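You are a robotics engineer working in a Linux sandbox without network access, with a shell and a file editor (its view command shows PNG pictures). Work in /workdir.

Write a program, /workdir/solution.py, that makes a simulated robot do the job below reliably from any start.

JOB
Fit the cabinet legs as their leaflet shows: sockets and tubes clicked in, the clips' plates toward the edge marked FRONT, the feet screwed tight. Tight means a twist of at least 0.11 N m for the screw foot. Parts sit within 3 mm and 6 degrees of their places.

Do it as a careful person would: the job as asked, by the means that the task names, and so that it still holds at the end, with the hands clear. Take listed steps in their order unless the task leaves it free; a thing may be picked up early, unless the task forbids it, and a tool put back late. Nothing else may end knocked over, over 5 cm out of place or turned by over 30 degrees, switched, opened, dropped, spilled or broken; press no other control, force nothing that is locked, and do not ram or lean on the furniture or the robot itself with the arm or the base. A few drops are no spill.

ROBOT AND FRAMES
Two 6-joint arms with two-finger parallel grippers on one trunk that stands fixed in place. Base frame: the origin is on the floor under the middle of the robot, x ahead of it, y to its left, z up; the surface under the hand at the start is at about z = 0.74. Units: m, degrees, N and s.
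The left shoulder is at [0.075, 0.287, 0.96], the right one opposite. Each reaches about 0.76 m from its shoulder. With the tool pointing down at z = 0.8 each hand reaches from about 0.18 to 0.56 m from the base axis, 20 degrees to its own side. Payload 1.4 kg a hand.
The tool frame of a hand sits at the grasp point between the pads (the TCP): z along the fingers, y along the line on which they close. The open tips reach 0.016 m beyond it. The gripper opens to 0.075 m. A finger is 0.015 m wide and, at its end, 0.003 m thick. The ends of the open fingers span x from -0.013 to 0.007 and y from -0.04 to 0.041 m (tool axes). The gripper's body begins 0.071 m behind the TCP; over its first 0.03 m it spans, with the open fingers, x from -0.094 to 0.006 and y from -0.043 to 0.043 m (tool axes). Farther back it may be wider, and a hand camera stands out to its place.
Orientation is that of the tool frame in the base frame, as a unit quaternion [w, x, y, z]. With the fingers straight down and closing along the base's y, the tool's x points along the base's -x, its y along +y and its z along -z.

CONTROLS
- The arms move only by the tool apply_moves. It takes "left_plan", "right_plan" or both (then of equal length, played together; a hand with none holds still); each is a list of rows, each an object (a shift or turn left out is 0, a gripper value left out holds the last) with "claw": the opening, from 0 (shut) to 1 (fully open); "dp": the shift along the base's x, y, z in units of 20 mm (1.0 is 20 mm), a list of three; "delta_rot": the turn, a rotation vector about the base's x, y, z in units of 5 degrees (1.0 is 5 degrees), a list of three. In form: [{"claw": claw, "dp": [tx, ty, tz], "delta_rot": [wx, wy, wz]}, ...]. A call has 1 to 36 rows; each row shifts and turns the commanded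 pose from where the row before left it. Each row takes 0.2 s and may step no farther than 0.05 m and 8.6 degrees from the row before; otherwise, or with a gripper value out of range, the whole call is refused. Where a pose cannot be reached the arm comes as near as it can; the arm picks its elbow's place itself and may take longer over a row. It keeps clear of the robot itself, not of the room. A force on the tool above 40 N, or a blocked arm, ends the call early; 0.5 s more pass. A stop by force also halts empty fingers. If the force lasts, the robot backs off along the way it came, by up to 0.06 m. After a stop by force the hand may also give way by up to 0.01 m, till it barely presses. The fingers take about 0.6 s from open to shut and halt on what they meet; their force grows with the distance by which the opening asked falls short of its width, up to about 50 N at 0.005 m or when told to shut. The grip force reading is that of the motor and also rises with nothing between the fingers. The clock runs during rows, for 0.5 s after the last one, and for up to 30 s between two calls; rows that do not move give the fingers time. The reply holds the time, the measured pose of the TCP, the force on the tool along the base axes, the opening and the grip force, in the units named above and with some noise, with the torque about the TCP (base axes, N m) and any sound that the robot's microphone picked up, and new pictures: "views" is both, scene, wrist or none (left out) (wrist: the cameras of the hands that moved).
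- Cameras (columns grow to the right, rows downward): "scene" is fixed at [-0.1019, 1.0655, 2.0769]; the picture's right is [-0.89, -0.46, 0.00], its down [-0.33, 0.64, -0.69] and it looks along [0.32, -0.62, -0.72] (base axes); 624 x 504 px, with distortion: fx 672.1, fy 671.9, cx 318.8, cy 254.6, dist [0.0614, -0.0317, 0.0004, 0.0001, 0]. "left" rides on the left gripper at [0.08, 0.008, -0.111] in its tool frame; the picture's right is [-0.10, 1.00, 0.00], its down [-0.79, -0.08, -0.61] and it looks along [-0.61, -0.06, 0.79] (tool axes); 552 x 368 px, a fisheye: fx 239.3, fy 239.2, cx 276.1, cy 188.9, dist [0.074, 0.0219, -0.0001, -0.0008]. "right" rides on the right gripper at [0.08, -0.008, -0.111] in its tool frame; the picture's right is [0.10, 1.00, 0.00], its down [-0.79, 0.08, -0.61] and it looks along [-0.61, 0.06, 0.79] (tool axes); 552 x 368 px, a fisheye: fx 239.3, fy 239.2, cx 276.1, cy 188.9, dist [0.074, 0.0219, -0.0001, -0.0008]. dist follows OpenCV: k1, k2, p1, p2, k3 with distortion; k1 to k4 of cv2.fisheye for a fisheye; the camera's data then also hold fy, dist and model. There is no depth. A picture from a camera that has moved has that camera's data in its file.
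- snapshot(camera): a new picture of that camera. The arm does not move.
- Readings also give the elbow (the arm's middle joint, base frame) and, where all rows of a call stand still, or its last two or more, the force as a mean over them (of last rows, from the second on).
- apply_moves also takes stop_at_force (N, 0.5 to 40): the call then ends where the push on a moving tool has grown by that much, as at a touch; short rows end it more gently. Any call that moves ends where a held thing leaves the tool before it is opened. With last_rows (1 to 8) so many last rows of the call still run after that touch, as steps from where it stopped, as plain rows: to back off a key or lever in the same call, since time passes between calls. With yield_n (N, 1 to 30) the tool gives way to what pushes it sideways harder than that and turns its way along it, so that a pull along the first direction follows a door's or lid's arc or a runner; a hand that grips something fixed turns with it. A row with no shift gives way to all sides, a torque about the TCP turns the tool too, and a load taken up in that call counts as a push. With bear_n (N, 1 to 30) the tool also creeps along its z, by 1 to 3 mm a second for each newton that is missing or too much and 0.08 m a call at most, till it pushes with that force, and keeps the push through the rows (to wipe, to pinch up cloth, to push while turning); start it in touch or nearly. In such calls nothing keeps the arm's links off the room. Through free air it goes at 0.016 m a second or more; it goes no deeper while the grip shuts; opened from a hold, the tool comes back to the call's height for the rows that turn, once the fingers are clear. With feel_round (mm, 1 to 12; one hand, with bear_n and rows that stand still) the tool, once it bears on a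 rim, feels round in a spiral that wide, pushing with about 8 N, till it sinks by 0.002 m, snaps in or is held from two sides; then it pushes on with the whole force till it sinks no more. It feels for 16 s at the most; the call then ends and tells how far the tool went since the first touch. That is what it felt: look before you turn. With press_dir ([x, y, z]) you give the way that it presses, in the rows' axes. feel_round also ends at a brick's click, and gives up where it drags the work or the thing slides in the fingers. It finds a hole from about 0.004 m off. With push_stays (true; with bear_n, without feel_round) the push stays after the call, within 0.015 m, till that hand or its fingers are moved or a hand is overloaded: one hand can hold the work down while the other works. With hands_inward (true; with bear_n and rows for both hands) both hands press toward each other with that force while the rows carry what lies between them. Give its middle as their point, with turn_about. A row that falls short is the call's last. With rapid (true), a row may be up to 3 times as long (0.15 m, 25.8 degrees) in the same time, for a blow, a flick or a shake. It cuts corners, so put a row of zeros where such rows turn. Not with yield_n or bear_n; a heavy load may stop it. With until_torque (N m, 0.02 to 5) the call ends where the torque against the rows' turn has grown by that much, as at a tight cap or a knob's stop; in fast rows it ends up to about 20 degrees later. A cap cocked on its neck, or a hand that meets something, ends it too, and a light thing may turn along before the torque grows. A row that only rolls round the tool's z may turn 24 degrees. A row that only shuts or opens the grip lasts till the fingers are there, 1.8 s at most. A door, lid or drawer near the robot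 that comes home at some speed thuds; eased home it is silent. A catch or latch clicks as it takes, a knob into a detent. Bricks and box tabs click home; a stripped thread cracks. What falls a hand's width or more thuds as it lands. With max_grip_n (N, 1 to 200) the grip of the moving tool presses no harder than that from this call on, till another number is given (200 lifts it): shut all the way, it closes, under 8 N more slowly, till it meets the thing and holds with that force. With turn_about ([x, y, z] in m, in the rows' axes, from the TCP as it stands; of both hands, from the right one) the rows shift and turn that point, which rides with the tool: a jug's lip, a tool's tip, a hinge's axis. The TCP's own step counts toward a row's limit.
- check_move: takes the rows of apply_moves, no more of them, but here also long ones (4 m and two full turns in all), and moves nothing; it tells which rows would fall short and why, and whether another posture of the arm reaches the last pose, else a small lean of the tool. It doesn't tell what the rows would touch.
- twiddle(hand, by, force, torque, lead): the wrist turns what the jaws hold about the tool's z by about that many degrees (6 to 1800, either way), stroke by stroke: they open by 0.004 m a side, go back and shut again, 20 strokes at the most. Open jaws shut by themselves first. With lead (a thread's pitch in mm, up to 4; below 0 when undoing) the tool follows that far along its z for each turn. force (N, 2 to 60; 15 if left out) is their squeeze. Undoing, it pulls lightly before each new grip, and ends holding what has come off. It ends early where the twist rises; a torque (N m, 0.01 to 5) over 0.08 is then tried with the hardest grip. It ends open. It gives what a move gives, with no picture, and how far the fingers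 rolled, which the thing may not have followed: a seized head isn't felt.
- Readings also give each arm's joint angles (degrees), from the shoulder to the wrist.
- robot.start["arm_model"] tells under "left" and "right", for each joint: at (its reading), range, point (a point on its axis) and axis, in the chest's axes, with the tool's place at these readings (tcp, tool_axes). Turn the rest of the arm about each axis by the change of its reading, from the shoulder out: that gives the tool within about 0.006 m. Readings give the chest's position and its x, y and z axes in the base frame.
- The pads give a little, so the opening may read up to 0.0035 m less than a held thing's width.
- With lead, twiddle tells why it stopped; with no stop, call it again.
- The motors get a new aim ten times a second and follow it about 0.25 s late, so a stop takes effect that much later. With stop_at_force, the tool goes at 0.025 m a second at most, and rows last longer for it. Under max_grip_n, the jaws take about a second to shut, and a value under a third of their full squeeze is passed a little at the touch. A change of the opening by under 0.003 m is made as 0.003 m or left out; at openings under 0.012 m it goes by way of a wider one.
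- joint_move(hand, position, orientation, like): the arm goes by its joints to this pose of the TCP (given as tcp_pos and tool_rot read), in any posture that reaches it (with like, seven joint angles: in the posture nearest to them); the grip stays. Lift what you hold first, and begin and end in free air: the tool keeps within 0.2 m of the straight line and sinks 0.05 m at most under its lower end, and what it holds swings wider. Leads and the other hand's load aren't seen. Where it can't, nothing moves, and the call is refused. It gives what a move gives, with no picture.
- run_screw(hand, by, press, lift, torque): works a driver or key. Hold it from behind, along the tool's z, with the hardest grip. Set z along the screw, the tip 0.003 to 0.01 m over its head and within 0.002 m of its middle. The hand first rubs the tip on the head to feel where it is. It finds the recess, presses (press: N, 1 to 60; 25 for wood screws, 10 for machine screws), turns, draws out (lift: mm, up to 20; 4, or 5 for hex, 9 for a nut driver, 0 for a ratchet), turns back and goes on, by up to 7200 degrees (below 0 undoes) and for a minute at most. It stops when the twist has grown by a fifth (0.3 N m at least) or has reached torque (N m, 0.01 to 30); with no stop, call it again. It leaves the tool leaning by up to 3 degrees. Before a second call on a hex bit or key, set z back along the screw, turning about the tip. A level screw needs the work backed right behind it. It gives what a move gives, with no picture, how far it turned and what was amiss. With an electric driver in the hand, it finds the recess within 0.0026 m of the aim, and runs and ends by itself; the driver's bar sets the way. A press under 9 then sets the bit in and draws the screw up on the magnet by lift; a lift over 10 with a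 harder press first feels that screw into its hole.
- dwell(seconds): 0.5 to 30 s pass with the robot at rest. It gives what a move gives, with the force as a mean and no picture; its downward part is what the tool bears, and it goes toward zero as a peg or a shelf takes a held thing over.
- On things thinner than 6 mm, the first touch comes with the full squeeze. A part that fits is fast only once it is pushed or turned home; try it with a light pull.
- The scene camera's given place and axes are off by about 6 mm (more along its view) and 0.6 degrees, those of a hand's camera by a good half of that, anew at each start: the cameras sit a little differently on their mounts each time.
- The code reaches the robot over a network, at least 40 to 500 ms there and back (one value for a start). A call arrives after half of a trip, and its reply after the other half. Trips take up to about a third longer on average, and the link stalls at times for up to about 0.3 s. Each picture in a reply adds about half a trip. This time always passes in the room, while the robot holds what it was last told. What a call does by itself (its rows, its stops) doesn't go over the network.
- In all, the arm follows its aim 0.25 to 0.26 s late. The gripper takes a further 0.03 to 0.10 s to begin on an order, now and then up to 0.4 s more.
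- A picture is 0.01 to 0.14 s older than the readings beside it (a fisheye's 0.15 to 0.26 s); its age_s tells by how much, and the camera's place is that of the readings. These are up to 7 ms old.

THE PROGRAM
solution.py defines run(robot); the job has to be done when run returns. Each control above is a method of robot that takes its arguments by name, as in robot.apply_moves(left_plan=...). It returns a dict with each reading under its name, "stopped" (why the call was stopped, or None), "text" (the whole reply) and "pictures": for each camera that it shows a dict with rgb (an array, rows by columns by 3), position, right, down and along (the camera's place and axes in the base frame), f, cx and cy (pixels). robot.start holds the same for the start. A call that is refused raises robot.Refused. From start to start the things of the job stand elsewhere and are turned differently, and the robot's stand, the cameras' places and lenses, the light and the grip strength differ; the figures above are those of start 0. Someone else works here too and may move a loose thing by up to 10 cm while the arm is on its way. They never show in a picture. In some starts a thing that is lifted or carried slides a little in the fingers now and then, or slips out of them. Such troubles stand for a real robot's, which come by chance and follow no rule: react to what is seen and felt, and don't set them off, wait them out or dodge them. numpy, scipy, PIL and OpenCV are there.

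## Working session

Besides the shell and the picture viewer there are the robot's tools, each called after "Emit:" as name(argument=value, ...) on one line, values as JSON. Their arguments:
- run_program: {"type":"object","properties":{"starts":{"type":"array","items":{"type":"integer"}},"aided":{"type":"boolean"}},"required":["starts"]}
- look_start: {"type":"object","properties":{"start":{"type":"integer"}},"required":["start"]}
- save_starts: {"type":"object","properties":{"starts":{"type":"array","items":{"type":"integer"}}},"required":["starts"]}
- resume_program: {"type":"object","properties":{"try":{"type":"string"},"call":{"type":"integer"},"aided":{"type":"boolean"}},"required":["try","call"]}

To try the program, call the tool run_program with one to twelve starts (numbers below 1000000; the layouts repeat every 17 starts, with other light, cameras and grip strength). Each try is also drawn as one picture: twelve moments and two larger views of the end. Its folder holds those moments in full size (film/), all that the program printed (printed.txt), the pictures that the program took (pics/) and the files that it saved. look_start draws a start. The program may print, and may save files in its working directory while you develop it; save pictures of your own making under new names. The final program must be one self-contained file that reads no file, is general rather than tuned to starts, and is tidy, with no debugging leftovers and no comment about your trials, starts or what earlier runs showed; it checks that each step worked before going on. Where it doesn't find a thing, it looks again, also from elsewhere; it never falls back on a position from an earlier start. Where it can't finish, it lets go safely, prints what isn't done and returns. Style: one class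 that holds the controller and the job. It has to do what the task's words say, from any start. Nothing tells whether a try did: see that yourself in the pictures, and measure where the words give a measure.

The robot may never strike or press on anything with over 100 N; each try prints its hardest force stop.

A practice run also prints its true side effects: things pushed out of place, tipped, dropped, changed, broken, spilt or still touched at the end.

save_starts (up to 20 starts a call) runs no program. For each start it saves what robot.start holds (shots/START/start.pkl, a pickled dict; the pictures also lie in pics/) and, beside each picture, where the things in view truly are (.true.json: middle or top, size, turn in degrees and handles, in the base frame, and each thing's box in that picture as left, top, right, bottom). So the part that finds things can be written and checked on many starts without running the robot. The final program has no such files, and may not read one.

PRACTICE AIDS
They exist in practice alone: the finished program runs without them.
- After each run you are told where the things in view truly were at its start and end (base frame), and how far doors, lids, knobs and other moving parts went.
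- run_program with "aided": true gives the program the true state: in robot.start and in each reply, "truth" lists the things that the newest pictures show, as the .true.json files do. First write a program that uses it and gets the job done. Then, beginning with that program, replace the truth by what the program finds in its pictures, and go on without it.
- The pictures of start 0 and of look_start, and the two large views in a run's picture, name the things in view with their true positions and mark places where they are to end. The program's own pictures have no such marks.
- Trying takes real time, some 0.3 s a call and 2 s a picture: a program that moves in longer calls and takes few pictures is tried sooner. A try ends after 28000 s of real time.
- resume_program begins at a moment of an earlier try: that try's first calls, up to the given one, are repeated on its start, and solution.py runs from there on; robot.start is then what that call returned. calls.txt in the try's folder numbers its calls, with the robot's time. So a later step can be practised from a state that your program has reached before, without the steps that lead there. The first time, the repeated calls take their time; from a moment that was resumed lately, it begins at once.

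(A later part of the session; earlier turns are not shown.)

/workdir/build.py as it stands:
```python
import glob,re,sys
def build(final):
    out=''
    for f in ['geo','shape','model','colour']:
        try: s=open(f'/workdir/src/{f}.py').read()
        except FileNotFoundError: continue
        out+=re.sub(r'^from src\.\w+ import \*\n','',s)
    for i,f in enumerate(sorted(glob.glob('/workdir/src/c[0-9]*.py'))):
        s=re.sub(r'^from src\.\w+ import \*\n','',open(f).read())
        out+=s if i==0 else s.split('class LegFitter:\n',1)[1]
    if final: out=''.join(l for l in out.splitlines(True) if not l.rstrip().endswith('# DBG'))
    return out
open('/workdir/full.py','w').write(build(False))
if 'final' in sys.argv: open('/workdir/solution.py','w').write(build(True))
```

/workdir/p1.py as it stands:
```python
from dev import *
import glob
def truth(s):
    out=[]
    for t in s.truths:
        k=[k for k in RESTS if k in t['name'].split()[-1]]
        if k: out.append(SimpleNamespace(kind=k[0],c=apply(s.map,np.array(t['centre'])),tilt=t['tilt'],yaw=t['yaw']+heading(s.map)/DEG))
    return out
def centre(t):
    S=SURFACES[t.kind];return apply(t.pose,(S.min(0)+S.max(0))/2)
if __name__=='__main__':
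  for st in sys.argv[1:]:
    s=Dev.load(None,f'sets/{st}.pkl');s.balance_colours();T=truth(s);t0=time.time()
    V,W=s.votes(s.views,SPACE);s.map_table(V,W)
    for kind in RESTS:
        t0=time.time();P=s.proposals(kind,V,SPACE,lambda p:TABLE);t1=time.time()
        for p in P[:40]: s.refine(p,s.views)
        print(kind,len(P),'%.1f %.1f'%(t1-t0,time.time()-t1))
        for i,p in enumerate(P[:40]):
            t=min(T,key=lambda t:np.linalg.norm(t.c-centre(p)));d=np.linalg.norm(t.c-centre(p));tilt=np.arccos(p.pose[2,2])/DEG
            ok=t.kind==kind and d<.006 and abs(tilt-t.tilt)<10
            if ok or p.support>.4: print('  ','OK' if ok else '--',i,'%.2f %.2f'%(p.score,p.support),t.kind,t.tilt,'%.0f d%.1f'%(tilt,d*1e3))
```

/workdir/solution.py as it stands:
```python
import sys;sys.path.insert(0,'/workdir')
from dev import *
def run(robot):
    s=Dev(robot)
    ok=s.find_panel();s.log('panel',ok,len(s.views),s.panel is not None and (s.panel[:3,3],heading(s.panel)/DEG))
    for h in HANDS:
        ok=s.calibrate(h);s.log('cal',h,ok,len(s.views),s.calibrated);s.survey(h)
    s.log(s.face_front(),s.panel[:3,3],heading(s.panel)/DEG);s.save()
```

```bash
cd /workdir && wc -l src/*.py build.py dev.py && cat src/geo.py src/model.py
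```

```text
  247 src/c1_motion.py
  217 src/c2_sight.py
  265 src/c3_find.py
   96 src/c4_plan.py
   23 src/colour.py
  254 src/geo.py
  153 src/model.py
  102 src/shape.py
   14 build.py
   40 dev.py
 1411 total
"""Fits four cabinet legs to their floor panel: sockets, tubes, plinth clips and screw feet.

The hand cameras are calibrated against the panel's holes. Parts are found by their shapes, grasped,
measured again in the fingers and fitted in the leaflet's order; every step is checked before the next.
"""
import itertools
from types import SimpleNamespace

import cv2
import numpy as np
from scipy import ndimage
from scipy.sparse.csgraph import shortest_path
from scipy.spatial import ConvexHull
from scipy.spatial.transform import Rotation

DEG = np.pi / 180
UP = np.array([0.0, 0.0, 1.0])
HANDS = ("left", "right")


# ---------------------------------------------------------------- geometry

def rotation(v):
    """Rotation matrices of rotation vectors."""
    v = np.asarray(v, float)
    angle = np.linalg.norm(v, axis=-1)[..., None, None] + 1e-12
    k = np.zeros(v.shape[:-1] + (3, 3))
    k[..., 0, 1], k[..., 0, 2], k[..., 1, 2] = -v[..., 2], v[..., 1], -v[..., 0]
    k = k - np.swapaxes(k, -1, -2)
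    return np.eye(3) + np.sin(angle) / angle * k + (1 - np.cos(angle)) / angle ** 2 * (k @ k)


def rotvec(r):
    """Rotation vectors of rotation matrices (turns under half a circle)."""
    s = 0.5 * np.stack([r[..., 2, 1] - r[..., 1, 2], r[..., 0, 2] - r[..., 2, 0],
                        r[..., 1, 0] - r[..., 0, 1]], -1)
    sine = np.linalg.norm(s, axis=-1, keepdims=True) + 1e-12
    cosine = (r[..., 0, 0] + r[..., 1, 1] + r[..., 2, 2] - 1)[..., None] / 2
    return s * np.arctan2(sine, cosine) / sine


def frame(p=(0, 0, 0), r=np.eye(3)):
    """4 x 4 poses of positions and rotation matrices."""
    p, r = np.asarray(p, float), np.asarray(r, float)
    t = np.zeros(np.broadcast_shapes(p.shape[:-1], r.shape[:-2]) + (4, 4))
    t[..., :3, :3], t[..., :3, 3], t[..., 3, 3] = r, p, 1
    return t


def turn(x=0.0, y=0.0, z=0.0):
    return frame(r=rotation(np.stack(np.broadcast_arrays(x, y, z), -1)))


def shift(x=0.0, y=0.0, z=0.0):
    return frame(np.stack(np.broadcast_arrays(x, y, z), -1))


def inverse(t):
    r = np.swapaxes(t[..., :3, :3], -1, -2)
    return frame(-(r @ t[..., :3, 3:])[..., 0], r)


def apply(t, points):
    """Points moved by a pose, or by each of several poses."""
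    if t.ndim == 2:
        return np.asarray(points) @ t[:3, :3].T + t[:3, 3]
    return np.asarray(points) @ np.swapaxes(t[..., :3, :3], -1, -2) + t[..., None, :3, 3]


def twist(v):
    v = np.asarray(v, float)
    return frame(v[..., :3], rotation(v[..., 3:]))


def untwist(t):
    return np.concatenate([t[..., :3, 3], rotvec(t[..., :3, :3])], -1)


def unit(v):
    return v / (np.linalg.norm(v, axis=-1, keepdims=True) + 1e-12)


def wrap(angle, period=2 * np.pi):
    return (angle + period / 2) % period - period / 2


def heading(t):
    return np.arctan2(t[1, 0] - t[0, 1], t[0, 0] + t[1, 1])


def angle_between(a, b):
    return np.arctan2(np.linalg.norm(np.cross(a, b)), np.dot(a, b))


def aligning(a, b):
    """The smallest rotation that takes direction a to direction b."""
    return rotation(unit(np.cross(a, b)) * angle_between(a, b))


def blend(a, b, f):
    f = np.asarray(f, float)[..., None]
    return frame(a[:3, 3] + f * (b[:3, 3] - a[:3, 3]),
                 rotation(f * rotvec(b[:3, :3] @ a[:3, :3].T)) @ a[:3, :3])


def gauss_newton(residuals, x, steps=5):
    """Least squares on a function that takes a batch of parameter vectors."""
    for _ in range(steps):
        r = residuals(np.vstack([x, x + 1e-5 * np.eye(len(x))]))
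        jacobian = (r[1:] - r[0]).T / 1e-5
        x = x - np.linalg.solve(jacobian.T @ jacobian + 1e-9 * np.eye(len(x)), jacobian.T @ r[0])
    return x, jacobian.T @ jacobian


# ---------------------------------------------------------------- the arms

FINGERS_DOWN = turn(y=np.pi)
ARM_BASE = {"left": np.array([0.06, 0.3, 0.96]), "right": np.array([0.06, -0.3, 0.96])}
LINKS = np.array([[0, 0, 0], [0.02, 0, 0], [0, 0, 0.264], [0.245, 0, 0.06], [0, 0, -0.0739], [0, 0, 0]])
JOINT_AXES = np.array([[0, 0, 1.0], [0, 1, 0], [0, 1, 0], [0, 1, 0], [-1, 0, 0], [0, 0, -1]])
JOINT_ZERO = np.array([0, 0, 90, 90, 90, 0]) * DEG
JOINT_LOW = np.array([-140, -88, 30, -88, 25, -118]) * DEG
JOINT_HIGH = np.array([140, 118, 175, 88, 155, 118]) * DEG
WRIST_TO_TCP = np.array([0.044, 0, 0.1664])

# An arm's errors, as mean and spread: joint zeros, play, sag per N m, shift and lean of each link,
# and the seat of the camera.
ERROR_MEAN = np.concatenate([
    np.zeros(6), np.array([-0.07, -0.06, -0.01, -0.09, -0.13, -0.26]) * DEG,
    np.array([0, 0.05, 0, 0.4, 0.8, 0]) * DEG, [0, 0, -0.0025], np.zeros(15), [0, -0.76 * DEG, 0], np.zeros(21)])
ERROR_SPREAD = np.concatenate([
    np.array([1.6, 0.3, 0.3, 2.5, 2.0, 2.5]) * DEG, np.array([0.04, 0.02, 0.02, 0.06, 0.04, 0.18]) * DEG,
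    np.array([0.001, 0.02, 0.03, 0.15, 0.45, 0.01]) * DEG, [0.002, 0.002, 0.0025], [0.0005] * 15,
    [0.3 * DEG] * 3, [0.15 * DEG] * 15, [0.0025, 0.0025, 0.0045], [0.25 * DEG] * 3])


def link_frames(hand, q, errors=None):
    """The frames of the six links and of the tool for joint angles q."""
    t, frames = frame(ARM_BASE[hand]), []
    for j in range(6):
        link = frame(LINKS[j], rotation((q[..., j, None] - JOINT_ZERO[j]) * JOINT_AXES[j]))
        if errors is not None:
            t = t @ frame(errors[..., 18 + 3 * j:21 + 3 * j], rotation(errors[..., 36 + 3 * j:39 + 3 * j]))
        t = t @ link
        frames.append(t)
    return frames + [t @ FINGERS_DOWN @ frame(WRIST_TO_TCP)]


def forward(hand, q):
    return link_frames(hand, q)[-1]


def backward(hand, t):
    """Joint angles that reach tool poses t with the elbow up; NaN where they are too far."""
    wrist = t[..., :3, 3] - t[..., :3, :3] @ WRIST_TO_TCP - ARM_BASE[hand]
    q1 = np.arctan2(wrist[..., 1], wrist[..., 0])
    m = rotation(-q1[..., None] * UP) @ t[..., :3, :3] @ FINGERS_DOWN[:3, :3]
    pitch = np.arctan2(m[..., 0, 2], m[..., 2, 2])
    out = np.hypot(wrist[..., 0], wrist[..., 1]) - LINKS[1, 0] - LINKS[4, 2] * np.sin(pitch)
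    up = wrist[..., 2] - LINKS[4, 2] * np.cos(pitch)
    upper, fore = LINKS[2, 2], np.linalg.norm(LINKS[3])
    cosine = (out ** 2 + up ** 2 - upper ** 2 - fore ** 2) / (2 * upper * fore)
    bend = np.arccos(np.where(np.abs(cosine) <= 1, cosine, np.nan))
    q2 = np.arctan2(out, up) - np.arctan2(fore * np.sin(bend), upper + fore * np.cos(bend))
    q3 = bend + np.arctan2(LINKS[3, 2], LINKS[3, 0])
    return np.stack([q1, q2, q3, pitch + np.pi - q2 - q3, np.pi / 2 + np.arcsin(np.clip(m[..., 1, 2], -1, 1)),
                     -np.arctan2(m[..., 1, 0], m[..., 1, 1])], -1)


def joint_margin(q):
    """How far the nearest joint is from its end; negative where there is no solution."""
    return np.nan_to_num(np.minimum(q - JOINT_LOW, JOINT_HIGH - q).min(-1), nan=-1.0)


def gravity_torques(hand, q):
    frames = link_frames(hand, q)
    at = [f[..., :3, 3] for f in frames]
    masses = [(1, 1.5, (at[1] + at[2]) / 2), (2, 1.0, (at[2] + at[3]) / 2), (3, 0.9, at[4]),
              (5, 0.8, (frames[6] @ [-0.035, 0, -0.1, 1])[..., :3])]
    torques = np.zeros(q.shape)
    for link, mass, place in masses:
        for j in range(1, link + 1):
            axis = frames[j][..., :3, :3] @ JOINT_AXES[j]
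            torques[..., j] += (axis * np.cross(place - at[j], -9.81 * mass * UP)).sum(-1)
    return torques


def true_tool(hand, q, play, errors, torques=None):
    """Where the tool truly is when the motors read q."""
    torques = gravity_torques(hand, q) if torques is None else torques
    q = q + errors[..., :6] + errors[..., 6:12] * play + errors[..., 12:18] * torques
    return link_frames(hand, q, errors)[-1]


# ---------------------------------------------------------------- cameras

def project(lens, x):
    """Pixels of points given in the camera's frame."""
    k = lens["dist"]
    if lens["model"] == "fisheye":
        r = np.hypot(x[..., 0], x[..., 1]) + 1e-12
        a = np.arctan2(r, x[..., 2])
        s = a * a
        scale = a * (1 + s * (k[0] + s * (k[1] + s * (k[2] + s * k[3])))) / r
    else:
        depth = np.maximum(x[..., 2], 1e-3)
        s = np.minimum((x[..., 0] ** 2 + x[..., 1] ** 2) / depth ** 2, 1.0)
        scale = (1 + s * (k[0] + s * (k[1] + s * k[4]))) / depth
    return np.stack([lens["f"] * x[..., 0] * scale + lens["cx"] - 0.5,
                     lens["fy"] * x[..., 1] * scale + lens["cy"] - 0.5], -1)


def rays(lens, uv):
    """Unit directions, in the camera's frame, of pixels."""
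    k = lens["dist"]
    x, y = (uv[..., 0] + 0.5 - lens["cx"]) / lens["f"], (uv[..., 1] + 0.5 - lens["cy"]) / lens["fy"]
    seen = np.hypot(x, y) + 1e-12
    terms = (k[0], k[1], k[2], k[3]) if lens["model"] == "fisheye" else (k[0], k[1], k[4], 0.0)
    a = np.linspace(0, 1.6 if lens["model"] == "fisheye" else 1.0, 800)
    a = np.interp(seen, a * (1 + sum(c * a ** (2 * i + 2) for i, c in enumerate(terms))), a)
    if lens["model"] != "fisheye":
        a = np.arctan(a)
    return np.stack([x / seen * np.sin(a), y / seen * np.sin(a), np.cos(a)], -1)


def sample(image, uv):
    """Bilinear values of an image at pixels of any shape."""
    flat = uv.reshape(-1, 2).astype(np.float32)
    count = len(flat)
    flat = np.resize(flat, (count // 1000 + 1, 1000, 2))
    values = cv2.remap(image, flat, None, cv2.INTER_LINEAR, borderMode=cv2.BORDER_REPLICATE)
    return values.reshape((-1,) + image.shape[2:])[:count].reshape(uv.shape[:-1] + image.shape[2:])


def dark_spots(rgb):
    """Middles of small dark spots on a pale ground."""
    grey = cv2.GaussianBlur(rgb.astype(np.float32).mean(2), (0, 0), 0.6)
    ground = cv2.morphologyEx(grey, cv2.MORPH_CLOSE, cv2.getStructuringElement(cv2.MORPH_ELLIPSE, (33, 33)))
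    _, labels, stats, _ = cv2.connectedComponentsWithStats((grey < 0.62 * ground).astype(np.uint8))
    square, cross = np.ones((3, 3), np.uint8), cv2.getStructuringElement(cv2.MORPH_CROSS, (3, 3))
    spots = []
    for i, (x, y, w, h, area) in enumerate(stats):
        if not (5 <= area <= 700 and area > 0.5 * w * h and max(w, h) <= 3 * min(w, h)
                and 4 <= x <= grey.shape[1] - w - 4 and 4 <= y <= grey.shape[0] - h - 4):
            continue
        box = np.s_[y - 4:y + h + 4, x - 4:x + w + 4]
        spot = cv2.dilate(cv2.dilate((labels[box] == i).astype(np.uint8), square), cross)
        around = grey[box][cv2.dilate(spot, square) > spot]
        level = np.median(around)
        weight = np.clip((0.85 * level - grey[box]) / (0.3 * level), 0, 1) * spot
        if level > 35 and around.min() > 0.7 * level and weight.sum() > 1:
            rows, columns = np.mgrid[box]
            spots.append([(weight * columns).sum() / weight.sum(), (weight * rows).sum() / weight.sum()])
    return np.array(spots).reshape(-1, 2)
from src.shape import *


def distance(solids, points):
    """How far points are from the solids; negative inside. Bores count as filled."""
    nearest = np.full(points.shape[:-1], np.inf)
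    for solid in solids:
        if solid[0] == "box":
            gap = np.maximum(solid[1] - points, points - solid[2])
        else:
            _, x, y, radius, _, low, high = solid
            gap = np.stack([np.hypot(points[..., 0] - x, points[..., 1] - y) - radius,
                            np.maximum(low - points[..., 2], points[..., 2] - high)], -1)
        nearest = np.minimum(nearest, np.linalg.norm(np.maximum(gap, 0), axis=-1) + np.minimum(gap.max(-1), 0))
    return nearest


def surface(solids):
    """Points spread over the outside of the solids."""
    points = []
    for solid in solids:
        if solid[0] == "box":
            points += itertools.product(*zip(solid[1], solid[2]))
            continue
        _, x, y, radius, _, low, high = solid
        for a in np.linspace(0, 2 * np.pi, 4 if radius < 0.005 else 12, endpoint=False):
            points += [(x + radius * np.cos(a), y + radius * np.sin(a), z)
                       for z in np.linspace(low, high, 2 + int((high - low) / 0.03))]
    return np.array(points)


# ---------------------------------------------------------------- the kit and the gripper (mm)

TABLE = 0.74
PANEL_TOP = TABLE + 0.018
LEGS = np.array([[-0.125, -0.072], [0.125, -0.072], [-0.125, 0.072], [0.125, 0.072]])  # the front pair first
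PEGS = np.array([[-0.014, -0.014], [-0.014, 0.014], [0.014, -0.014], [0.014, 0.014]])
HOLES = np.c_[(LEGS[:, None] + PEGS).reshape(-1, 2), np.zeros(16)]
LABEL = np.array(list(itertools.product((-0.05, -0.045, 0.045, 0.05), (-0.107, -0.099, -0.091), [0])))

SOLIDS = {
    "socket": [cylinder(29, 9, 13), cylinder(18.85, 13, 37.6)]
    + [cylinder(4.4, 0, 9, x=x, y=y) for x, y in 1000 * PEGS],
    "tube": [cylinder(13.8, 0, 23), cylinder(15.85, 23, 84.3)],
    "clip": [cylinder(20.9, 0, 15.7, 16.6), box((-5.7, 5.7), (-32.3, -20), (0, 15.7)),
             box((-20.7, 20.7), (-35.8, -32.3), (0, 21.7))],
    "foot": [cylinder(9, 0, 25), cylinder(23.85, 25, 36.8)],
    "panel": [box((-170.2, 170.2), (-118.3, 118.3), (-17, 0))],
    "block": [box((-60, 60), (-60, 60), (0, 26.5))]}
RINGS = {"socket": [(0.0142, 0.0376 * UP)], "tube": [(0.0105, 0.0843 * UP)], "foot": [(0.0188, 0.0378 * UP)],
         "panel": [(0.0047, hole) for hole in HOLES]}
COLOURS = ("grey", "orange", "wood", "white", "green")
COLOUR = {"socket": "grey", "tube": "grey", "foot": "grey", "clip": "orange", "block": "wood", "panel": "white"}
SURFACES = {kind: surface(solids) for kind, solids in SOLIDS.items()}
CORES = {kind: np.vstack([points, (points + points.mean(0)) / 2]) for kind, points in SURFACES.items()}


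def resting(kind, x=0.0, y=0.0, lift=0.0):
    """The pose of a thing turned by so many degrees, lying on a level surface with its middle over the origin."""
    pose = turn(x * DEG, y * DEG)
    points = apply(pose, SURFACES[kind])
    return shift(*-points.mean(0)[:2], lift - points[:, 2].min()) @ pose


# The ways each thing can lie, the proper one first, and in how many headings to look for it.
RESTS = {"block": [(resting("block"), 25)],
         "socket": [(resting("socket"), 1), (resting("socket", 112), 12), (resting("socket", 180), 1)],
         "tube": [(resting("tube"), 1), (resting("tube", 90), 24)],
         "foot": [(resting("foot"), 1), (resting("foot", 59), 12), (resting("foot", 90), 12),
                  (resting("foot", 180), 1), (resting("foot", lift=0.007), 1)],
         "clip": [(resting("clip"), 24), (resting("clip", 174), 24), (resting("clip", 90), 12),
                  (resting("clip", y=90), 12), (resting("clip", y=-90), 12)]}
ORDER = ("socket", "tube", "clip", "foot")
COUNTS = {"socket": 4, "tube": 4, "foot": 4, "clip": 2, "block": 1}

# Sections of a finger: place along it, its two edges and its thickness.
FINGER = np.array([[16, -2, 7, 3], [0, -13, 7, 6], [-20, -30, 7, 11], [-40, -56, 7, 18],
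                   [-55, -85, 7, 25], [-71, -90, 7, 25]]) / 1000
ROBOT_STAND = [box((-100, 163), (-435, 435), (813, 851))] + [
    cylinder(56, 851, 990, x=60, y=y) for y in (-300, 300)]


def hand_spheres(gap):
    """Middles and radii of spheres that fill out the gripper at this opening, in the tool frame."""
    spheres = []
    for z in np.array([16, 8, 0, -10, -20, -30, -42, -55, -71]) / 1000:
        low, high, thick = (np.interp(-z, -FINGER[:, 0], FINGER[:, k]) for k in (1, 2, 3))
        spheres += [(x, side * (gap / 2 + y), z, 0) for x in np.linspace(low, high, int((high - low) / 0.016) + 2)
                    for side in (-1, 1) for y in (0, thick)]
    spheres += [(x, y, -0.088, 0.019) for x in np.linspace(-0.08, -0.008, 4) for y in np.linspace(-0.034, 0.034, 4)]
    spheres += [(-0.044, 0, z, 0.038) for z in (-0.125, -0.166)]
    spheres += [(x, 0, -0.135, 0.014) for x in (0, 0.03, 0.055)] + [(0.085, 0, -0.122, 0.024)]
    return np.array(spheres)


def hand_mask(lens, mount, gap):
    """Where a hand's camera sees its own gripper, or nothing."""
    rows, columns = np.mgrid[:lens["size"][0], :lens["size"][1]]
    mask = (np.hypot(columns - lens["cx"], rows - lens["cy"]) > 1.15 * lens["f"]).astype(np.uint8)
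    mask[:2] = mask[-2:] = 1
    hulls = [list(itertools.product((-0.094, 0.006), (-0.05, 0, 0.05), (-0.066, -0.13)))]
    for side, i in itertools.product((-1, 1), range(len(FINGER) - 1)):
        hulls.append([(x, side * (gap / 2 + y), z) for z, low, high, thick in FINGER[i:i + 2]
                      for x in (low, high) for y in (0, thick)])
    for hull in hulls:
        corners = project(lens, apply(inverse(mount), hull)).round().astype(np.int32)
        cv2.fillConvexPoly(mask, cv2.convexHull(corners), 1)
    return cv2.dilate(mask, np.ones((7, 7), np.uint8)).astype(np.float32)


def tool_pose(place, yaw=0.0, lean=0.0):
    """The tool at a place; with a lean the fingers point away from the camera's side."""
    return frame(place) @ turn(z=yaw) @ turn(y=-np.asarray(lean)) @ FINGERS_DOWN


CELL = 0.005
MAP_CORNER = np.array([0.1, -0.8, TABLE + CELL / 2])
SPACE = (MAP_CORNER + CELL * np.moveaxis(np.mgrid[:150, :280, :22], 0, -1)).astype(np.float32)
MAP = SPACE[:, :, 0].astype(float)
OPEN = 0.075


# How each part is held and fitted: the width between the pads, the height of their touch on the part and how far
# beyond the TCP it lies, the grip; its turns that look the same; the height of its seat over the panel, how far
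# over that it first meets its place, and the best and the extreme leans of the tool in fitting it.
PARTS = {
    "socket": SimpleNamespace(width=0.0377, height=0.030, beyond=0.007, grip=50, symmetry=4, seat=-0.009,
                              entry=0.009, leans=np.array([18, 30, 52]) * DEG),
    "tube": SimpleNamespace(width=0.0317, height=0.068, beyond=0.005, grip=50, symmetry=24, seat=0.005,
                            entry=0.0235, leans=np.array([-22, 10, 52]) * DEG),
    "clip": SimpleNamespace(width=0.0418, height=0.009, beyond=0.009, grip=50, symmetry=1, seat=0.0286,
                            entry=0.0607, leans=np.array([-12, 10, 42]) * DEG),
    "foot": SimpleNamespace(width=0.0477, height=0.031, beyond=0.009, grip=30, symmetry=24, seat=0.0702,
                            entry=0.019, leans=np.array([-22, 5, 52]) * DEG)}
SLACK = 0.018  # the fingers open by so much more than a part's width
PITCH = 0.003
STIFFNESS = np.array([300, 300, 160, 11, 11, 8])  # of the joints, N m per radian


def grasps_of(kind):
    """Poses of the tool in a part's frame, and a number that grasps share if the part's symmetry makes them alike."""
    part = PARTS[kind]
    around, lean = np.mgrid[:24, -15:16].reshape(2, -1)
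    tools = tool_pose(part.height * UP, around * 15 * DEG, lean * 10 * DEG) @ shift(-0.001, 0, -part.beyond)
    able = np.full(len(tools), True)
    for gap, least in ((part.width + 0.004, 0.0015), (part.width + SLACK, 0.004)):
        spheres = hand_spheres(gap)
        able &= (distance(SOLIDS[kind], apply(tools, spheres[:, :3])) - spheres[:, 3]).min(1) > least
    families = np.unique((around % (24 // part.symmetry) + 24 * lean)[able], return_inverse=True)[1]
    return tools[able], families


GRASPS = {kind: grasps_of(kind) for kind in PARTS}
```

```bash
cd /workdir && cat src/c1_motion.py
```

```text
from src.model import *


class LegFitter:
    """The controller and the job."""

    def __init__(self, robot):
        self.robot = robot
        self.reply = robot.start
        self.random = np.random.default_rng(0)
        self.errors = {hand: ERROR_MEAN.copy() for hand in HANDS}
        self.play = {hand: np.zeros(6) for hand in HANDS}
        self.aim = {hand: self.reading(hand) for hand in HANDS}
        self.joints = {hand: backward(hand, self.aim[hand]) for hand in HANDS}
        self.held = {hand: None for hand in HANDS}
        self.mounts = {hand: [] for hand in HANDS}
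        self.lens = {}
        self.white = {}
        self.views = []
        self.panel = None
        self.loose = []
        self.fitted = {}
        self.heard = ""
        self.table = None
        self.doubtful = None
        self.set_heights(np.where(MAP[..., 0] > 0.56, 1.05, 0.85))
        for hand in HANDS:
            self.look(hand, robot.start["pictures"][hand])

    # ------------------------------------------------------------ talking to the robot

    def call(self, name, **arguments):
        reply = getattr(self.robot, name)(**arguments)
        self.called(name, reply)  # DBG
        if "left_tcp_pos" in reply:
            self.reply = reply
            self.heard += " ".join(line for line in reply["text"].splitlines() if line.startswith("heard"))
            for hand in HANDS:
                q = backward(hand, self.reading(hand))
                if np.isfinite(q).all():
                    moved = (q - self.joints[hand]) / np.maximum(-ERROR_MEAN[6:12], 1e-3)
                    self.play[hand], self.joints[hand] = np.clip(self.play[hand] + moved, -1, 1), q
        return reply

    def reading(self, hand):
        w, x, y, z = self.reply[hand + "_tool_rot"]
        return frame(self.reply[hand + "_tcp_pos"], Rotation.from_quat([x, y, z, w]).as_matrix())

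    def tool(self, hand):
        """Where the tool truly is."""
        return true_tool(hand, self.joints[hand], self.play[hand], self.errors[hand])

    def gap(self, hand):
        return self.reply[hand + "_finger_gap"]

    def command_for(self, hand, tools):
        """What to command so that the tool truly gets to these poses."""
        commands = tools
        for _ in range(3):
            q = backward(hand, commands)
            step = inverse(true_tool(hand, q, 0, self.errors[hand])) @ tools
            commands = commands @ np.where(np.isfinite(step), step, np.eye(4))
        return commands

    def follow(self, hand, commands, claw=None, **options):
        """Plays commanded poses as rows; tells why they were stopped, if they were."""
        commands, last, rows = list(commands), self.aim[hand], []
        for command in commands:
            step = untwist(inverse(last) @ command)
            count = int(max(np.linalg.norm(step[:3]) / 0.045, np.linalg.norm(step[3:]) / (8.3 * DEG))) + 1
            rows += list(blend(last, command, np.arange(1, count + 1) / count))
            last = command
        for first in range(0, len(rows), 36):
            poses = [self.aim[hand]] + rows[first:first + 36]
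            plan = [{"dp": ((b[:3, 3] - a[:3, 3]) / 0.02).tolist(),
                     "delta_rot": (rotvec(b[:3, :3] @ a[:3, :3].T) / (5 * DEG)).tolist()}
                    for a, b in zip(poses, poses[1:])]
            if claw is not None:
                plan[0]["claw"] = claw
            stopped = self.call("apply_moves", **{hand + "_plan": plan}, **options)["stopped"]
            self.aim[hand] = self.reading(hand) if stopped else poses[-1]
            if stopped:
                self.show(hand, "STOP")  # DBG
                return stopped
        return None

    def glide(self, hand, goal, step=0.012, **options):
        """A straight move of the tool."""
        start = true_tool(hand, backward(hand, self.aim[hand]), 0, self.errors[hand])
        way = untwist(inverse(start) @ goal)
        count = int(max(np.linalg.norm(way[:3]) / step, np.linalg.norm(way[3:]) / (5 * DEG))) + 1
        tools = blend(start, goal, np.arange(1, count + 1) / count)
        return self.follow(hand, self.command_for(hand, tools), **options)

    def settle(self, hand, goal, within=0.0005):
        """Makes up for the joints' friction till the tool rests at the goal."""
        for _ in range(5):
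            now, aim = self.tool(hand), self.aim[hand]
            miss, skew = goal[:3, 3] - now[:3, 3], rotvec(goal[:3, :3] @ now[:3, :3].T)
            if (np.linalg.norm(miss) < within and np.linalg.norm(skew) < 0.6 * DEG) or np.linalg.norm(miss) > 0.012:
                return
            self.follow(hand, [frame(aim[:3, 3] + 0.7 * miss, rotation(0.7 * skew) @ aim[:3, :3])] * 2)

    def pressing(self, hand, tools, force):
        """Commands that bend the soft joints just so far that the tool, held at these poses, presses straight down."""
        q = backward(hand, self.command_for(hand, tools))
        links = link_frames(hand, q)
        torques = np.stack([(links[j][..., :3, :3] @ JOINT_AXES[j]
                             * np.cross(links[6][..., :3, 3] - links[j][..., :3, 3], -UP)).sum(-1) for j in range(6)], -1)
        return forward(hand, q + np.asarray(force)[..., None] * torques / STIFFNESS)

    def relax(self, hand):
        """Takes the push off the tool."""
        self.follow(hand, blend(self.aim[hand], self.reading(hand), [0.4, 0.8, 1, 1]))

    def grip(self, hand, force):
        self.call("apply_moves", **{hand + "_plan": [{"claw": 0.0}]}, max_grip_n=force)

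    def open(self, hand, gap=OPEN):
        self.call("apply_moves", **{hand + "_plan": [{"claw": min(gap / OPEN, 1.0)}]})
        self.held[hand] = None

    # ------------------------------------------------------------ keeping clear

    def set_heights(self, heights):
        """Takes the heights of all that is not part of the job, and works out the distances from it."""
        levels = MAP_CORNER[2] + CELL * np.arange(70)
        self.heights = heights
        self.field = CELL * (ndimage.distance_transform_edt(levels > heights[..., None]) - 0.5).astype(np.float32)

    def things(self):
        """Kind and pose of everything of known shape that is not in a hand."""
        if self.panel is None:
            return []
        return ([SimpleNamespace(kind="panel", pose=self.panel)] + self.loose
                + [SimpleNamespace(kind=kind, pose=self.panel @ seat) for (kind, _), seat in self.fitted.items()])

    def room(self, points, things):
        """How far points are from the table, the things and all else on it."""
        cells = np.moveaxis((points - MAP_CORNER) / CELL, -1, 0)
        room = np.minimum(ndimage.map_coordinates(self.field, cells, order=1, mode="nearest"), points[..., 2] - TABLE)
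        for thing in things:
            local = apply(inverse(thing.pose), points)
            near = (local ** 2).sum(-1) < (np.linalg.norm(SURFACES[thing.kind], axis=1).max() + 0.07) ** 2
            if near.any():
                room[near] = np.minimum(room[near], distance(SOLIDS[thing.kind], local[near]))
        return room

    def middle(self):
        """The middle of the work, sideways."""
        return -0.18 if self.panel is None else self.panel[1, 3]

    def bounds(self, hand):
        """Where an arm must not go: to the other arm, and into the room beside the work."""
        y, far = 1000 * self.middle(), 2000
        if hand == "left":
            return [box((-far, far), (-far, -310), (0, far)), box((150, far), (y + 580, far), (0, far))]
        return [box((-far, far), (y + 300, far), (0, far)), box((150, far), (-far, y - 680), (0, far))]

    def reach(self, hand, tools):
        """How far the joints stay from their ends at these poses."""
        return joint_margin(backward(hand, tools) - self.errors[hand][:6])

    def clearance(self, hand, tools, gap, things=None, load=None):
        """The least room round the arm, and round its load, at each of these poses."""
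        things = self.things() if things is None else things
        spheres = hand_spheres(gap)
        points, radii = apply(tools, spheres[:, :3]), spheres[:, 3]
        if load is not None:
            points = np.concatenate([points, apply(tools @ load.grasp, SURFACES[load.kind])], 1)
            radii = np.pad(radii, (0, points.shape[1] - len(radii)))
        links = link_frames(hand, np.nan_to_num(backward(hand, tools)))
        shoulder, elbow, wrist = (links[j][:, None, :3, 3] for j in (1, 2, 3))
        upper = elbow - shoulder
        along = np.clip(((points - shoulder) * upper).sum(-1) / LINKS[2, 2] ** 2, 0, 1)[..., None]
        own = np.minimum(np.linalg.norm(points - shoulder - along * upper, axis=-1) - 0.039,
                         distance(ROBOT_STAND, points))
        forearm = elbow + np.linspace(0, 1, 5)[:, None] * (wrist - elbow)
        points, radii = np.concatenate([points, forearm], 1), np.append(radii, [0.045] * 5)
        room = np.minimum(self.room(points, things), distance(self.bounds(hand), points))
        room[:, :-5] = np.minimum(room[:, :-5], own)
        return (room - radii).min(1)

    def route(self, hand, goal):
        """Joint angles along a clear way to the goal, or None."""
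        ends = np.array([backward(hand, self.aim[hand]), backward(hand, self.command_for(hand, goal))])
        if not np.isfinite(ends).all():
            return None

        def room(q):
            return self.clearance(hand, true_tool(hand, q, 0, self.errors[hand]), self.gap(hand), load=self.held[hand])

        def between(a, b):
            count = int(np.abs((b - a) * [1, 1, 1, 0.6, 0.6, 0.3]).max() / (2 * DEG)) + 2
            return a + np.linspace(0, 1, count)[:, None] * (b - a)

        def clear(i, j):
            q = between(nodes[i], nodes[j])
            gone = np.linalg.norm(forward(hand, q)[:, None, :3, 3] - forward(hand, ends)[:, :3, 3], axis=-1)
            return (room(q) > np.minimum(0.016, (at_ends - 0.002 + 0.2 * gone).min(1))).all()

        at_ends, nodes = room(ends), ends
        if clear(0, 1):
            return [between(*ends)]
        for spread in (0.3, 1.0, 2.0):
            share = np.clip(self.random.uniform(-0.5, 1.5, (90, 1)), 0, 1)
            tools = forward(hand, ends[0] + share * (ends[1] - ends[0]))
            tools[:, :3, 3] += self.random.normal(0, 0.03 * spread, (90, 3)) + self.random.uniform(0, 0.13, (90, 1)) * UP
            extra = backward(hand, tools @ twist(self.random.normal(0, 0.2 * spread, (90, 6)) * [0, 0, 0, 1, 1, 2]))
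            extra = extra[joint_margin(extra) > 3 * DEG]
            nodes = np.vstack([ends, extra[room(extra) > 0.022][:30]])
            cost, checked = np.linalg.norm((nodes[:, None] - nodes) * [1, 1, 1, 0.5, 0.5, 0.3], axis=-1) + 0.1, set()
            for _ in range(50):
                lengths, before = shortest_path(cost, indices=1, return_predecessors=True)
                if np.isinf(lengths[0]):
                    break
                way = [0]
                while way[-1] != 1:
                    way.append(before[way[-1]])
                for i, j in zip(way, way[1:]):
                    if (i, j) not in checked and not clear(i, j):
                        cost[i, j] = cost[j, i] = np.inf
                        break
                    checked.add((i, j))
                else:
                    return [between(nodes[i], nodes[j]) for i, j in zip(way, way[1:])]
        return None

    def travel(self, hand, goal):
        """Takes the tool to the goal by a clear way, with the other arm out of it; tells whether it got there."""
        self.park(HANDS[hand == "left"])
        return self.swing(hand, goal)

    def swing(self, hand, goal):
        stretches = self.route(hand, goal)
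        if stretches is None:
            self.log("no route", hand, goal[:3, 3])  # DBG
            return False
        commands = []
        for q in stretches:
            commands += list(forward(hand, q[::-2][::-1])) + [forward(hand, q[-1])]
        return self.follow(hand, commands) is None

    def park(self, hand):
        y = np.clip(self.middle() + 0.43, 0.29, 0.42) if hand == "left" else -0.45
        goal = tool_pose([0.25, y, 1.0], np.arctan2(y - ARM_BASE[hand][1], 0.19), 0.1)
        return np.linalg.norm(self.tool(hand)[:3, 3] - goal[:3, 3]) < 0.03 or self.swing(hand, goal)
```

```bash
cd /workdir && cat src/c4_plan.py p5.py dev.py build.py
```

```text
from src.colour import *


class LegFitter:

    # ------------------------------------------------------------ planning grasps

    def seat(self, kind, leg):
        """A part's place in the panel's frame."""
        return shift(*LEGS[leg], PARTS[kind].seat)

    def strain(self, hand, tools, gap, things, rise=0.035):
        """How awkward it is to work at each pose and to rise from it; inf where that cannot be done."""
        cost = np.full(len(tools), np.inf)
        reach = np.minimum(self.reach(hand, tools), self.reach(hand, shift(z=rise) @ tools))
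        able = np.flatnonzero((reach > 3 * DEG) & (tools[:, 2, 2] < -0.4))
        if len(able):
            able = able[self.clearance(hand, tools[able], gap, things) > 0.002]
        if len(able):
            room = self.clearance(hand, shift(z=0.007) @ tools[able], gap, things)
            cost[able] = ((np.maximum(0.012 - room, 0) / 0.005) ** 2 + (np.maximum(12 * DEG - reach[able], 0) / 0.15) ** 2
                          + 1 + tools[able, 2, 2])
        return cost

    def fitting_strain(self, hand, kind, leg, grasps):
        """The same for fitting a part in each grasp."""
        part, tools = PARTS[kind], self.panel @ self.seat(kind, leg) @ grasps
        lean, (least, best, most) = np.arctan2(-tools[:, 2, 0], -tools[:, 2, 2]), part.leans
        cost, able = np.full(len(tools), np.inf), (lean > least) & (lean < most)
        cost[able] = self.strain(hand, tools[able], part.width + SLACK, self.things(), part.entry + 0.022)
        arm = link_frames(hand, np.nan_to_num(backward(hand, tools)))[3][:, :3, 3] - tools[:, :3, 3]
        return cost + ((lean - best) / (22 * DEG)) ** 2 + 4 * (1 - unit(arm)[:, 2])

    def family_strains(self, kind, strain):
        """For each hand and family of grasps, the least of what strain(hand, grasps) gives."""
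        grasps, families = GRASPS[kind]
        least = np.full((2, families.max() + 1), np.inf)
        for row, hand in zip(least, HANDS):
            np.minimum.at(row, families, strain(hand, grasps))
        return least

    def stations(self, kind, count):
        """Free places where a part could be put down, for the other hand or for a new grasp."""
        places = self.random.uniform([0.22, self.middle() - 0.4, TABLE], [0.56, self.middle() + 0.35, TABLE], (600, 3))
        places[::2] = apply(self.panel, self.random.uniform([-0.075, -0.08, 0], [0.075, 0.08, 0], (300, 3)))
        ring = apply(turn(z=np.arange(8) * np.pi / 4), [[0.04, 0, 0.018], [0.02, 0, 0.018], [0.055, 0, 0.018]])
        room = self.room(places[:, None] + ring.reshape(-1, 3), self.things()).min(1)
        places = places[(room > 0.012) & (self.on_table(places) > 0.07)][:count]
        rests = [rest for rest, _ in RESTS[kind] if apply(rest, SURFACES[kind])[:, 2].min() < 0.001]
        if all(thing.pose[2, 2] > 0.95 for thing in self.loose if thing.kind == kind):
            rests = rests[:1]
        return np.array([frame(place) @ turn(z=self.random.uniform(-np.pi, np.pi)) @ rests[i % 3 and i % len(rests)]
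                         for i, place in enumerate(places)]).reshape(-1, 4, 4)

    def plan(self, kind, leg, count):
        """Chooses the part, hand and grasp that lead best to a leg's seat, by way of stations if need be."""
        grasps, families = GRASPS[kind]
        gap, things, stations = PARTS[kind].width + SLACK, self.things(), self.stations(kind, count)
        fitting = self.family_strains(kind, lambda hand, g: self.fitting_strain(hand, kind, leg, g))
        handling = np.array([self.family_strains(kind, lambda hand, g: self.strain(hand, pose @ g, gap, things))
                             for pose in stations]).reshape((-1,) + fitting.shape)
        holding = fitting
        for _ in range(4):
            onward = (handling + holding).min((1, 2)) + np.where(stations[:, 2, 2] > 0.95, 2.0, 4.0)
            holding = np.minimum(fitting, (handling + onward[:, None, None]).min(0, initial=np.inf))
        best = None
        for thing, (side, hand) in itertools.product(self.loose, enumerate(HANDS)):
            if thing.kind == kind:
                others = [other for other in things if other is not thing]
                cost = self.strain(hand, thing.pose @ grasps, gap, others) + holding[side, families]
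                cost += 1.5 * getattr(thing, "tries", 0) * self.random.random(len(cost))
                if cost.min() < (best.cost if best else np.inf):
                    best = SimpleNamespace(cost=cost.min(), thing=thing, hand=hand, grasp=grasps[cost.argmin()],
                                           stations=stations, onward=onward)
        return best

    def alike(self, kind):
        """The turns after which a part looks the same."""
        return turn(z=np.arange(PARTS[kind].symmetry) * 2 * np.pi / PARTS[kind].symmetry)

    def best_fitting(self, hand, leg):
        """The cost of fitting the held part as it is held, and the turn about its axis that is best for it."""
        load = self.held[hand]
        turns = self.alike(load.kind)
        cost = self.fitting_strain(hand, load.kind, leg, turns @ inverse(load.grasp))
        return cost.min(), turns[cost.argmin()]

    def best_stations(self, hand, plan):
        """Costs and poses for putting the held part down, the best first."""
        load = self.held[hand]
        turns, choices = self.alike(load.kind), []
        for pose, onward in zip(plan.stations, np.minimum(plan.onward, 50)):
            cost = self.strain(hand, pose @ turns @ inverse(load.grasp), PARTS[load.kind].width + SLACK, self.things())
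            if np.isfinite(cost.min()):
                choices.append((cost.min() + onward, pose @ turns[cost.argmin()]))
        return sorted(choices, key=lambda choice: choice[0])
from p1 import *
print({k:(len(g[0]),g[1].max()+1) for k,g in GRASPS.items()})
def lean(G): return np.arctan2(-G[2,0],-G[2,2])/DEG
for st in sys.argv[1:]:
    s=Dev.load(None,f'sets/f{st}.pkl');out=[];t0=time.time()
    for kind in ORDER:
        legs=sorted(range(2 if kind=='clip' else 4),key=lambda l:-round(apply(s.panel,[*LEGS[l],0])[0],1));out.append('\n  '+kind)
        for leg in legs:
            txt=''
            for hop in range(4):
                p=s.plan(kind,leg,45) or s.plan(kind,leg,150)
                if p is None: txt+='NONE';break
                s.loose=[t for t in s.loose if t is not p.thing];s.held[p.hand]=SimpleNamespace(kind=kind,grasp=inverse(p.grasp))
                c,spin=s.best_fitting(p.hand,leg);S=s.best_stations(p.hand,p);s.held[p.hand]=None
                txt+='%s%s%.0f[%.1f]'%(p.hand[0],'' if p.thing.pose[2,2]>.95 else '/',lean(p.grasp),p.cost)
                if not S or c<=S[0][0]: txt+='>%.1f'%c;break
                s.loose.append(SimpleNamespace(kind=kind,pose=S[0][1]));txt+='-'
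            s.fitted[kind,leg]=s.seat(kind,leg);out.append(txt)
    print(st,'%.0fs'%(time.time()-t0),*out)
import sys,pickle,time;sys.path.insert(0,'/workdir')
from full import *
import full
np.set_printoptions(precision=4,suppress=True,linewidth=200)
class Dev(LegFitter):
    def __init__(s,robot):
        s.calls=0;s.now=robot.start.get('truth');s.truth0=s.now;s.t0=time.time();s.cpu0=time.process_time();LegFitter.__init__(s,robot)
    def log(s,*a):
        print('#%d %.0fs'%(s.calls,s.reply.get('time_s',0)),*a,file=open('dbg.txt','a') if s.robot is not None else sys.stdout)
    def called(s,name,r):
        s.calls+=1
        if 'truth' in r: s.now=r['truth']
    def looked(s,v): v.truth=s.now;v.call=s.calls
    def show(s,h,tag=''):
        r=s.reply;std=('time_s','chest','left_','right_','left joints','right joints','truth')
        T=s.tool(h);e=s.reading(h)
        s.log(tag,h,(T[:3,3]*1000).round(1),'lag',((s.aim[h][:3,3]-e[:3,3])*1000).round(1),'F',r[h+'_force'],'T',r[h+'_torque'],'gap',r[h+'_finger_gap'],r[h+'_gripper_force'],[l[:150] for l in r['text'].split('\n') if not l.startswith(std)])
    def save(s,name='state'):
        d={k:v for k,v in s.__dict__.items() if k not in('robot','field')};keep=[]
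        for v in s.views: keep.append({k:v.__dict__.pop(k) for k in list(v.__dict__) if k in('blind','edges','masks')})
        pickle.dump(d,open(name+'.pkl','wb'))
        for v,k in zip(s.views,keep): v.__dict__.update(k)
        s.log('saved',name,'cpu %.0f real %.0f'%(time.process_time()-s.cpu0,time.time()-s.t0))
    @classmethod
    def load(c,robot,path):
        s=c.__new__(c);s.__dict__.update(pickle.load(open(path,'rb')));s.robot=robot;s.set_heights(s.heights)
        if getattr(s,'white',None):
            for v in s.views: s.develop(v)
        s.t0=time.time();s.cpu0=time.process_time()
        return s
    def overlay(s,v,things,half=50,k=3,others=(),pegs=False):
        P=[project(v.lens,apply(inverse(v.pose),s.contour(v,t,list(things)+list(others),pg)[0])) for t in things for pg in((False,True) if pegs and t.kind=='socket' else (False,))]
        uv=np.vstack(P);c=project(v.lens,apply(inverse(v.pose)@things[0].pose,SURFACES[things[0].kind].mean(0))).round()
        im=cv2.getRectSubPix(v.rgb,(2*half+1,2*half+1),(float(c[0]),float(c[1])));im=(255*(im/255.)**.6).astype(np.uint8)
        im=cv2.resize(im,None,fx=k,fy=k,interpolation=cv2.INTER_CUBIC)[...,::-1].copy()
        for x,y in (uv-c+half+.5)*k-.5: cv2.circle(im,(int(round(x)),int(round(y))),1,(0,255,255),-1)
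        return im
    def brief(s):
        x,sd=s.fitted_by;k=np.array([1e3,1e3,1e3,1/DEG,1/DEG,1/DEG,1])
        return ' '.join('%.1f'%a for a in x*k)+' | '+' '.join('%.1f'%a for a in sd*k)
import glob,re,sys
def build(final):
    out=''
    for f in ['geo','shape','model','colour']:
        try: s=open(f'/workdir/src/{f}.py').read()
        except FileNotFoundError: continue
        out+=re.sub(r'^from src\.\w+ import \*\n','',s)
    for i,f in enumerate(sorted(glob.glob('/workdir/src/c[0-9]*.py'))):
        s=re.sub(r'^from src\.\w+ import \*\n','',open(f).read())
        out+=s if i==0 else s.split('class LegFitter:\n',1)[1]
    if final: out=''.join(l for l in out.splitlines(True) if not l.rstrip().endswith('# DBG'))
    return out
open('/workdir/full.py','w').write(build(False))
if 'final' in sys.argv: open('/workdir/solution.py','w').write(build(True))
```

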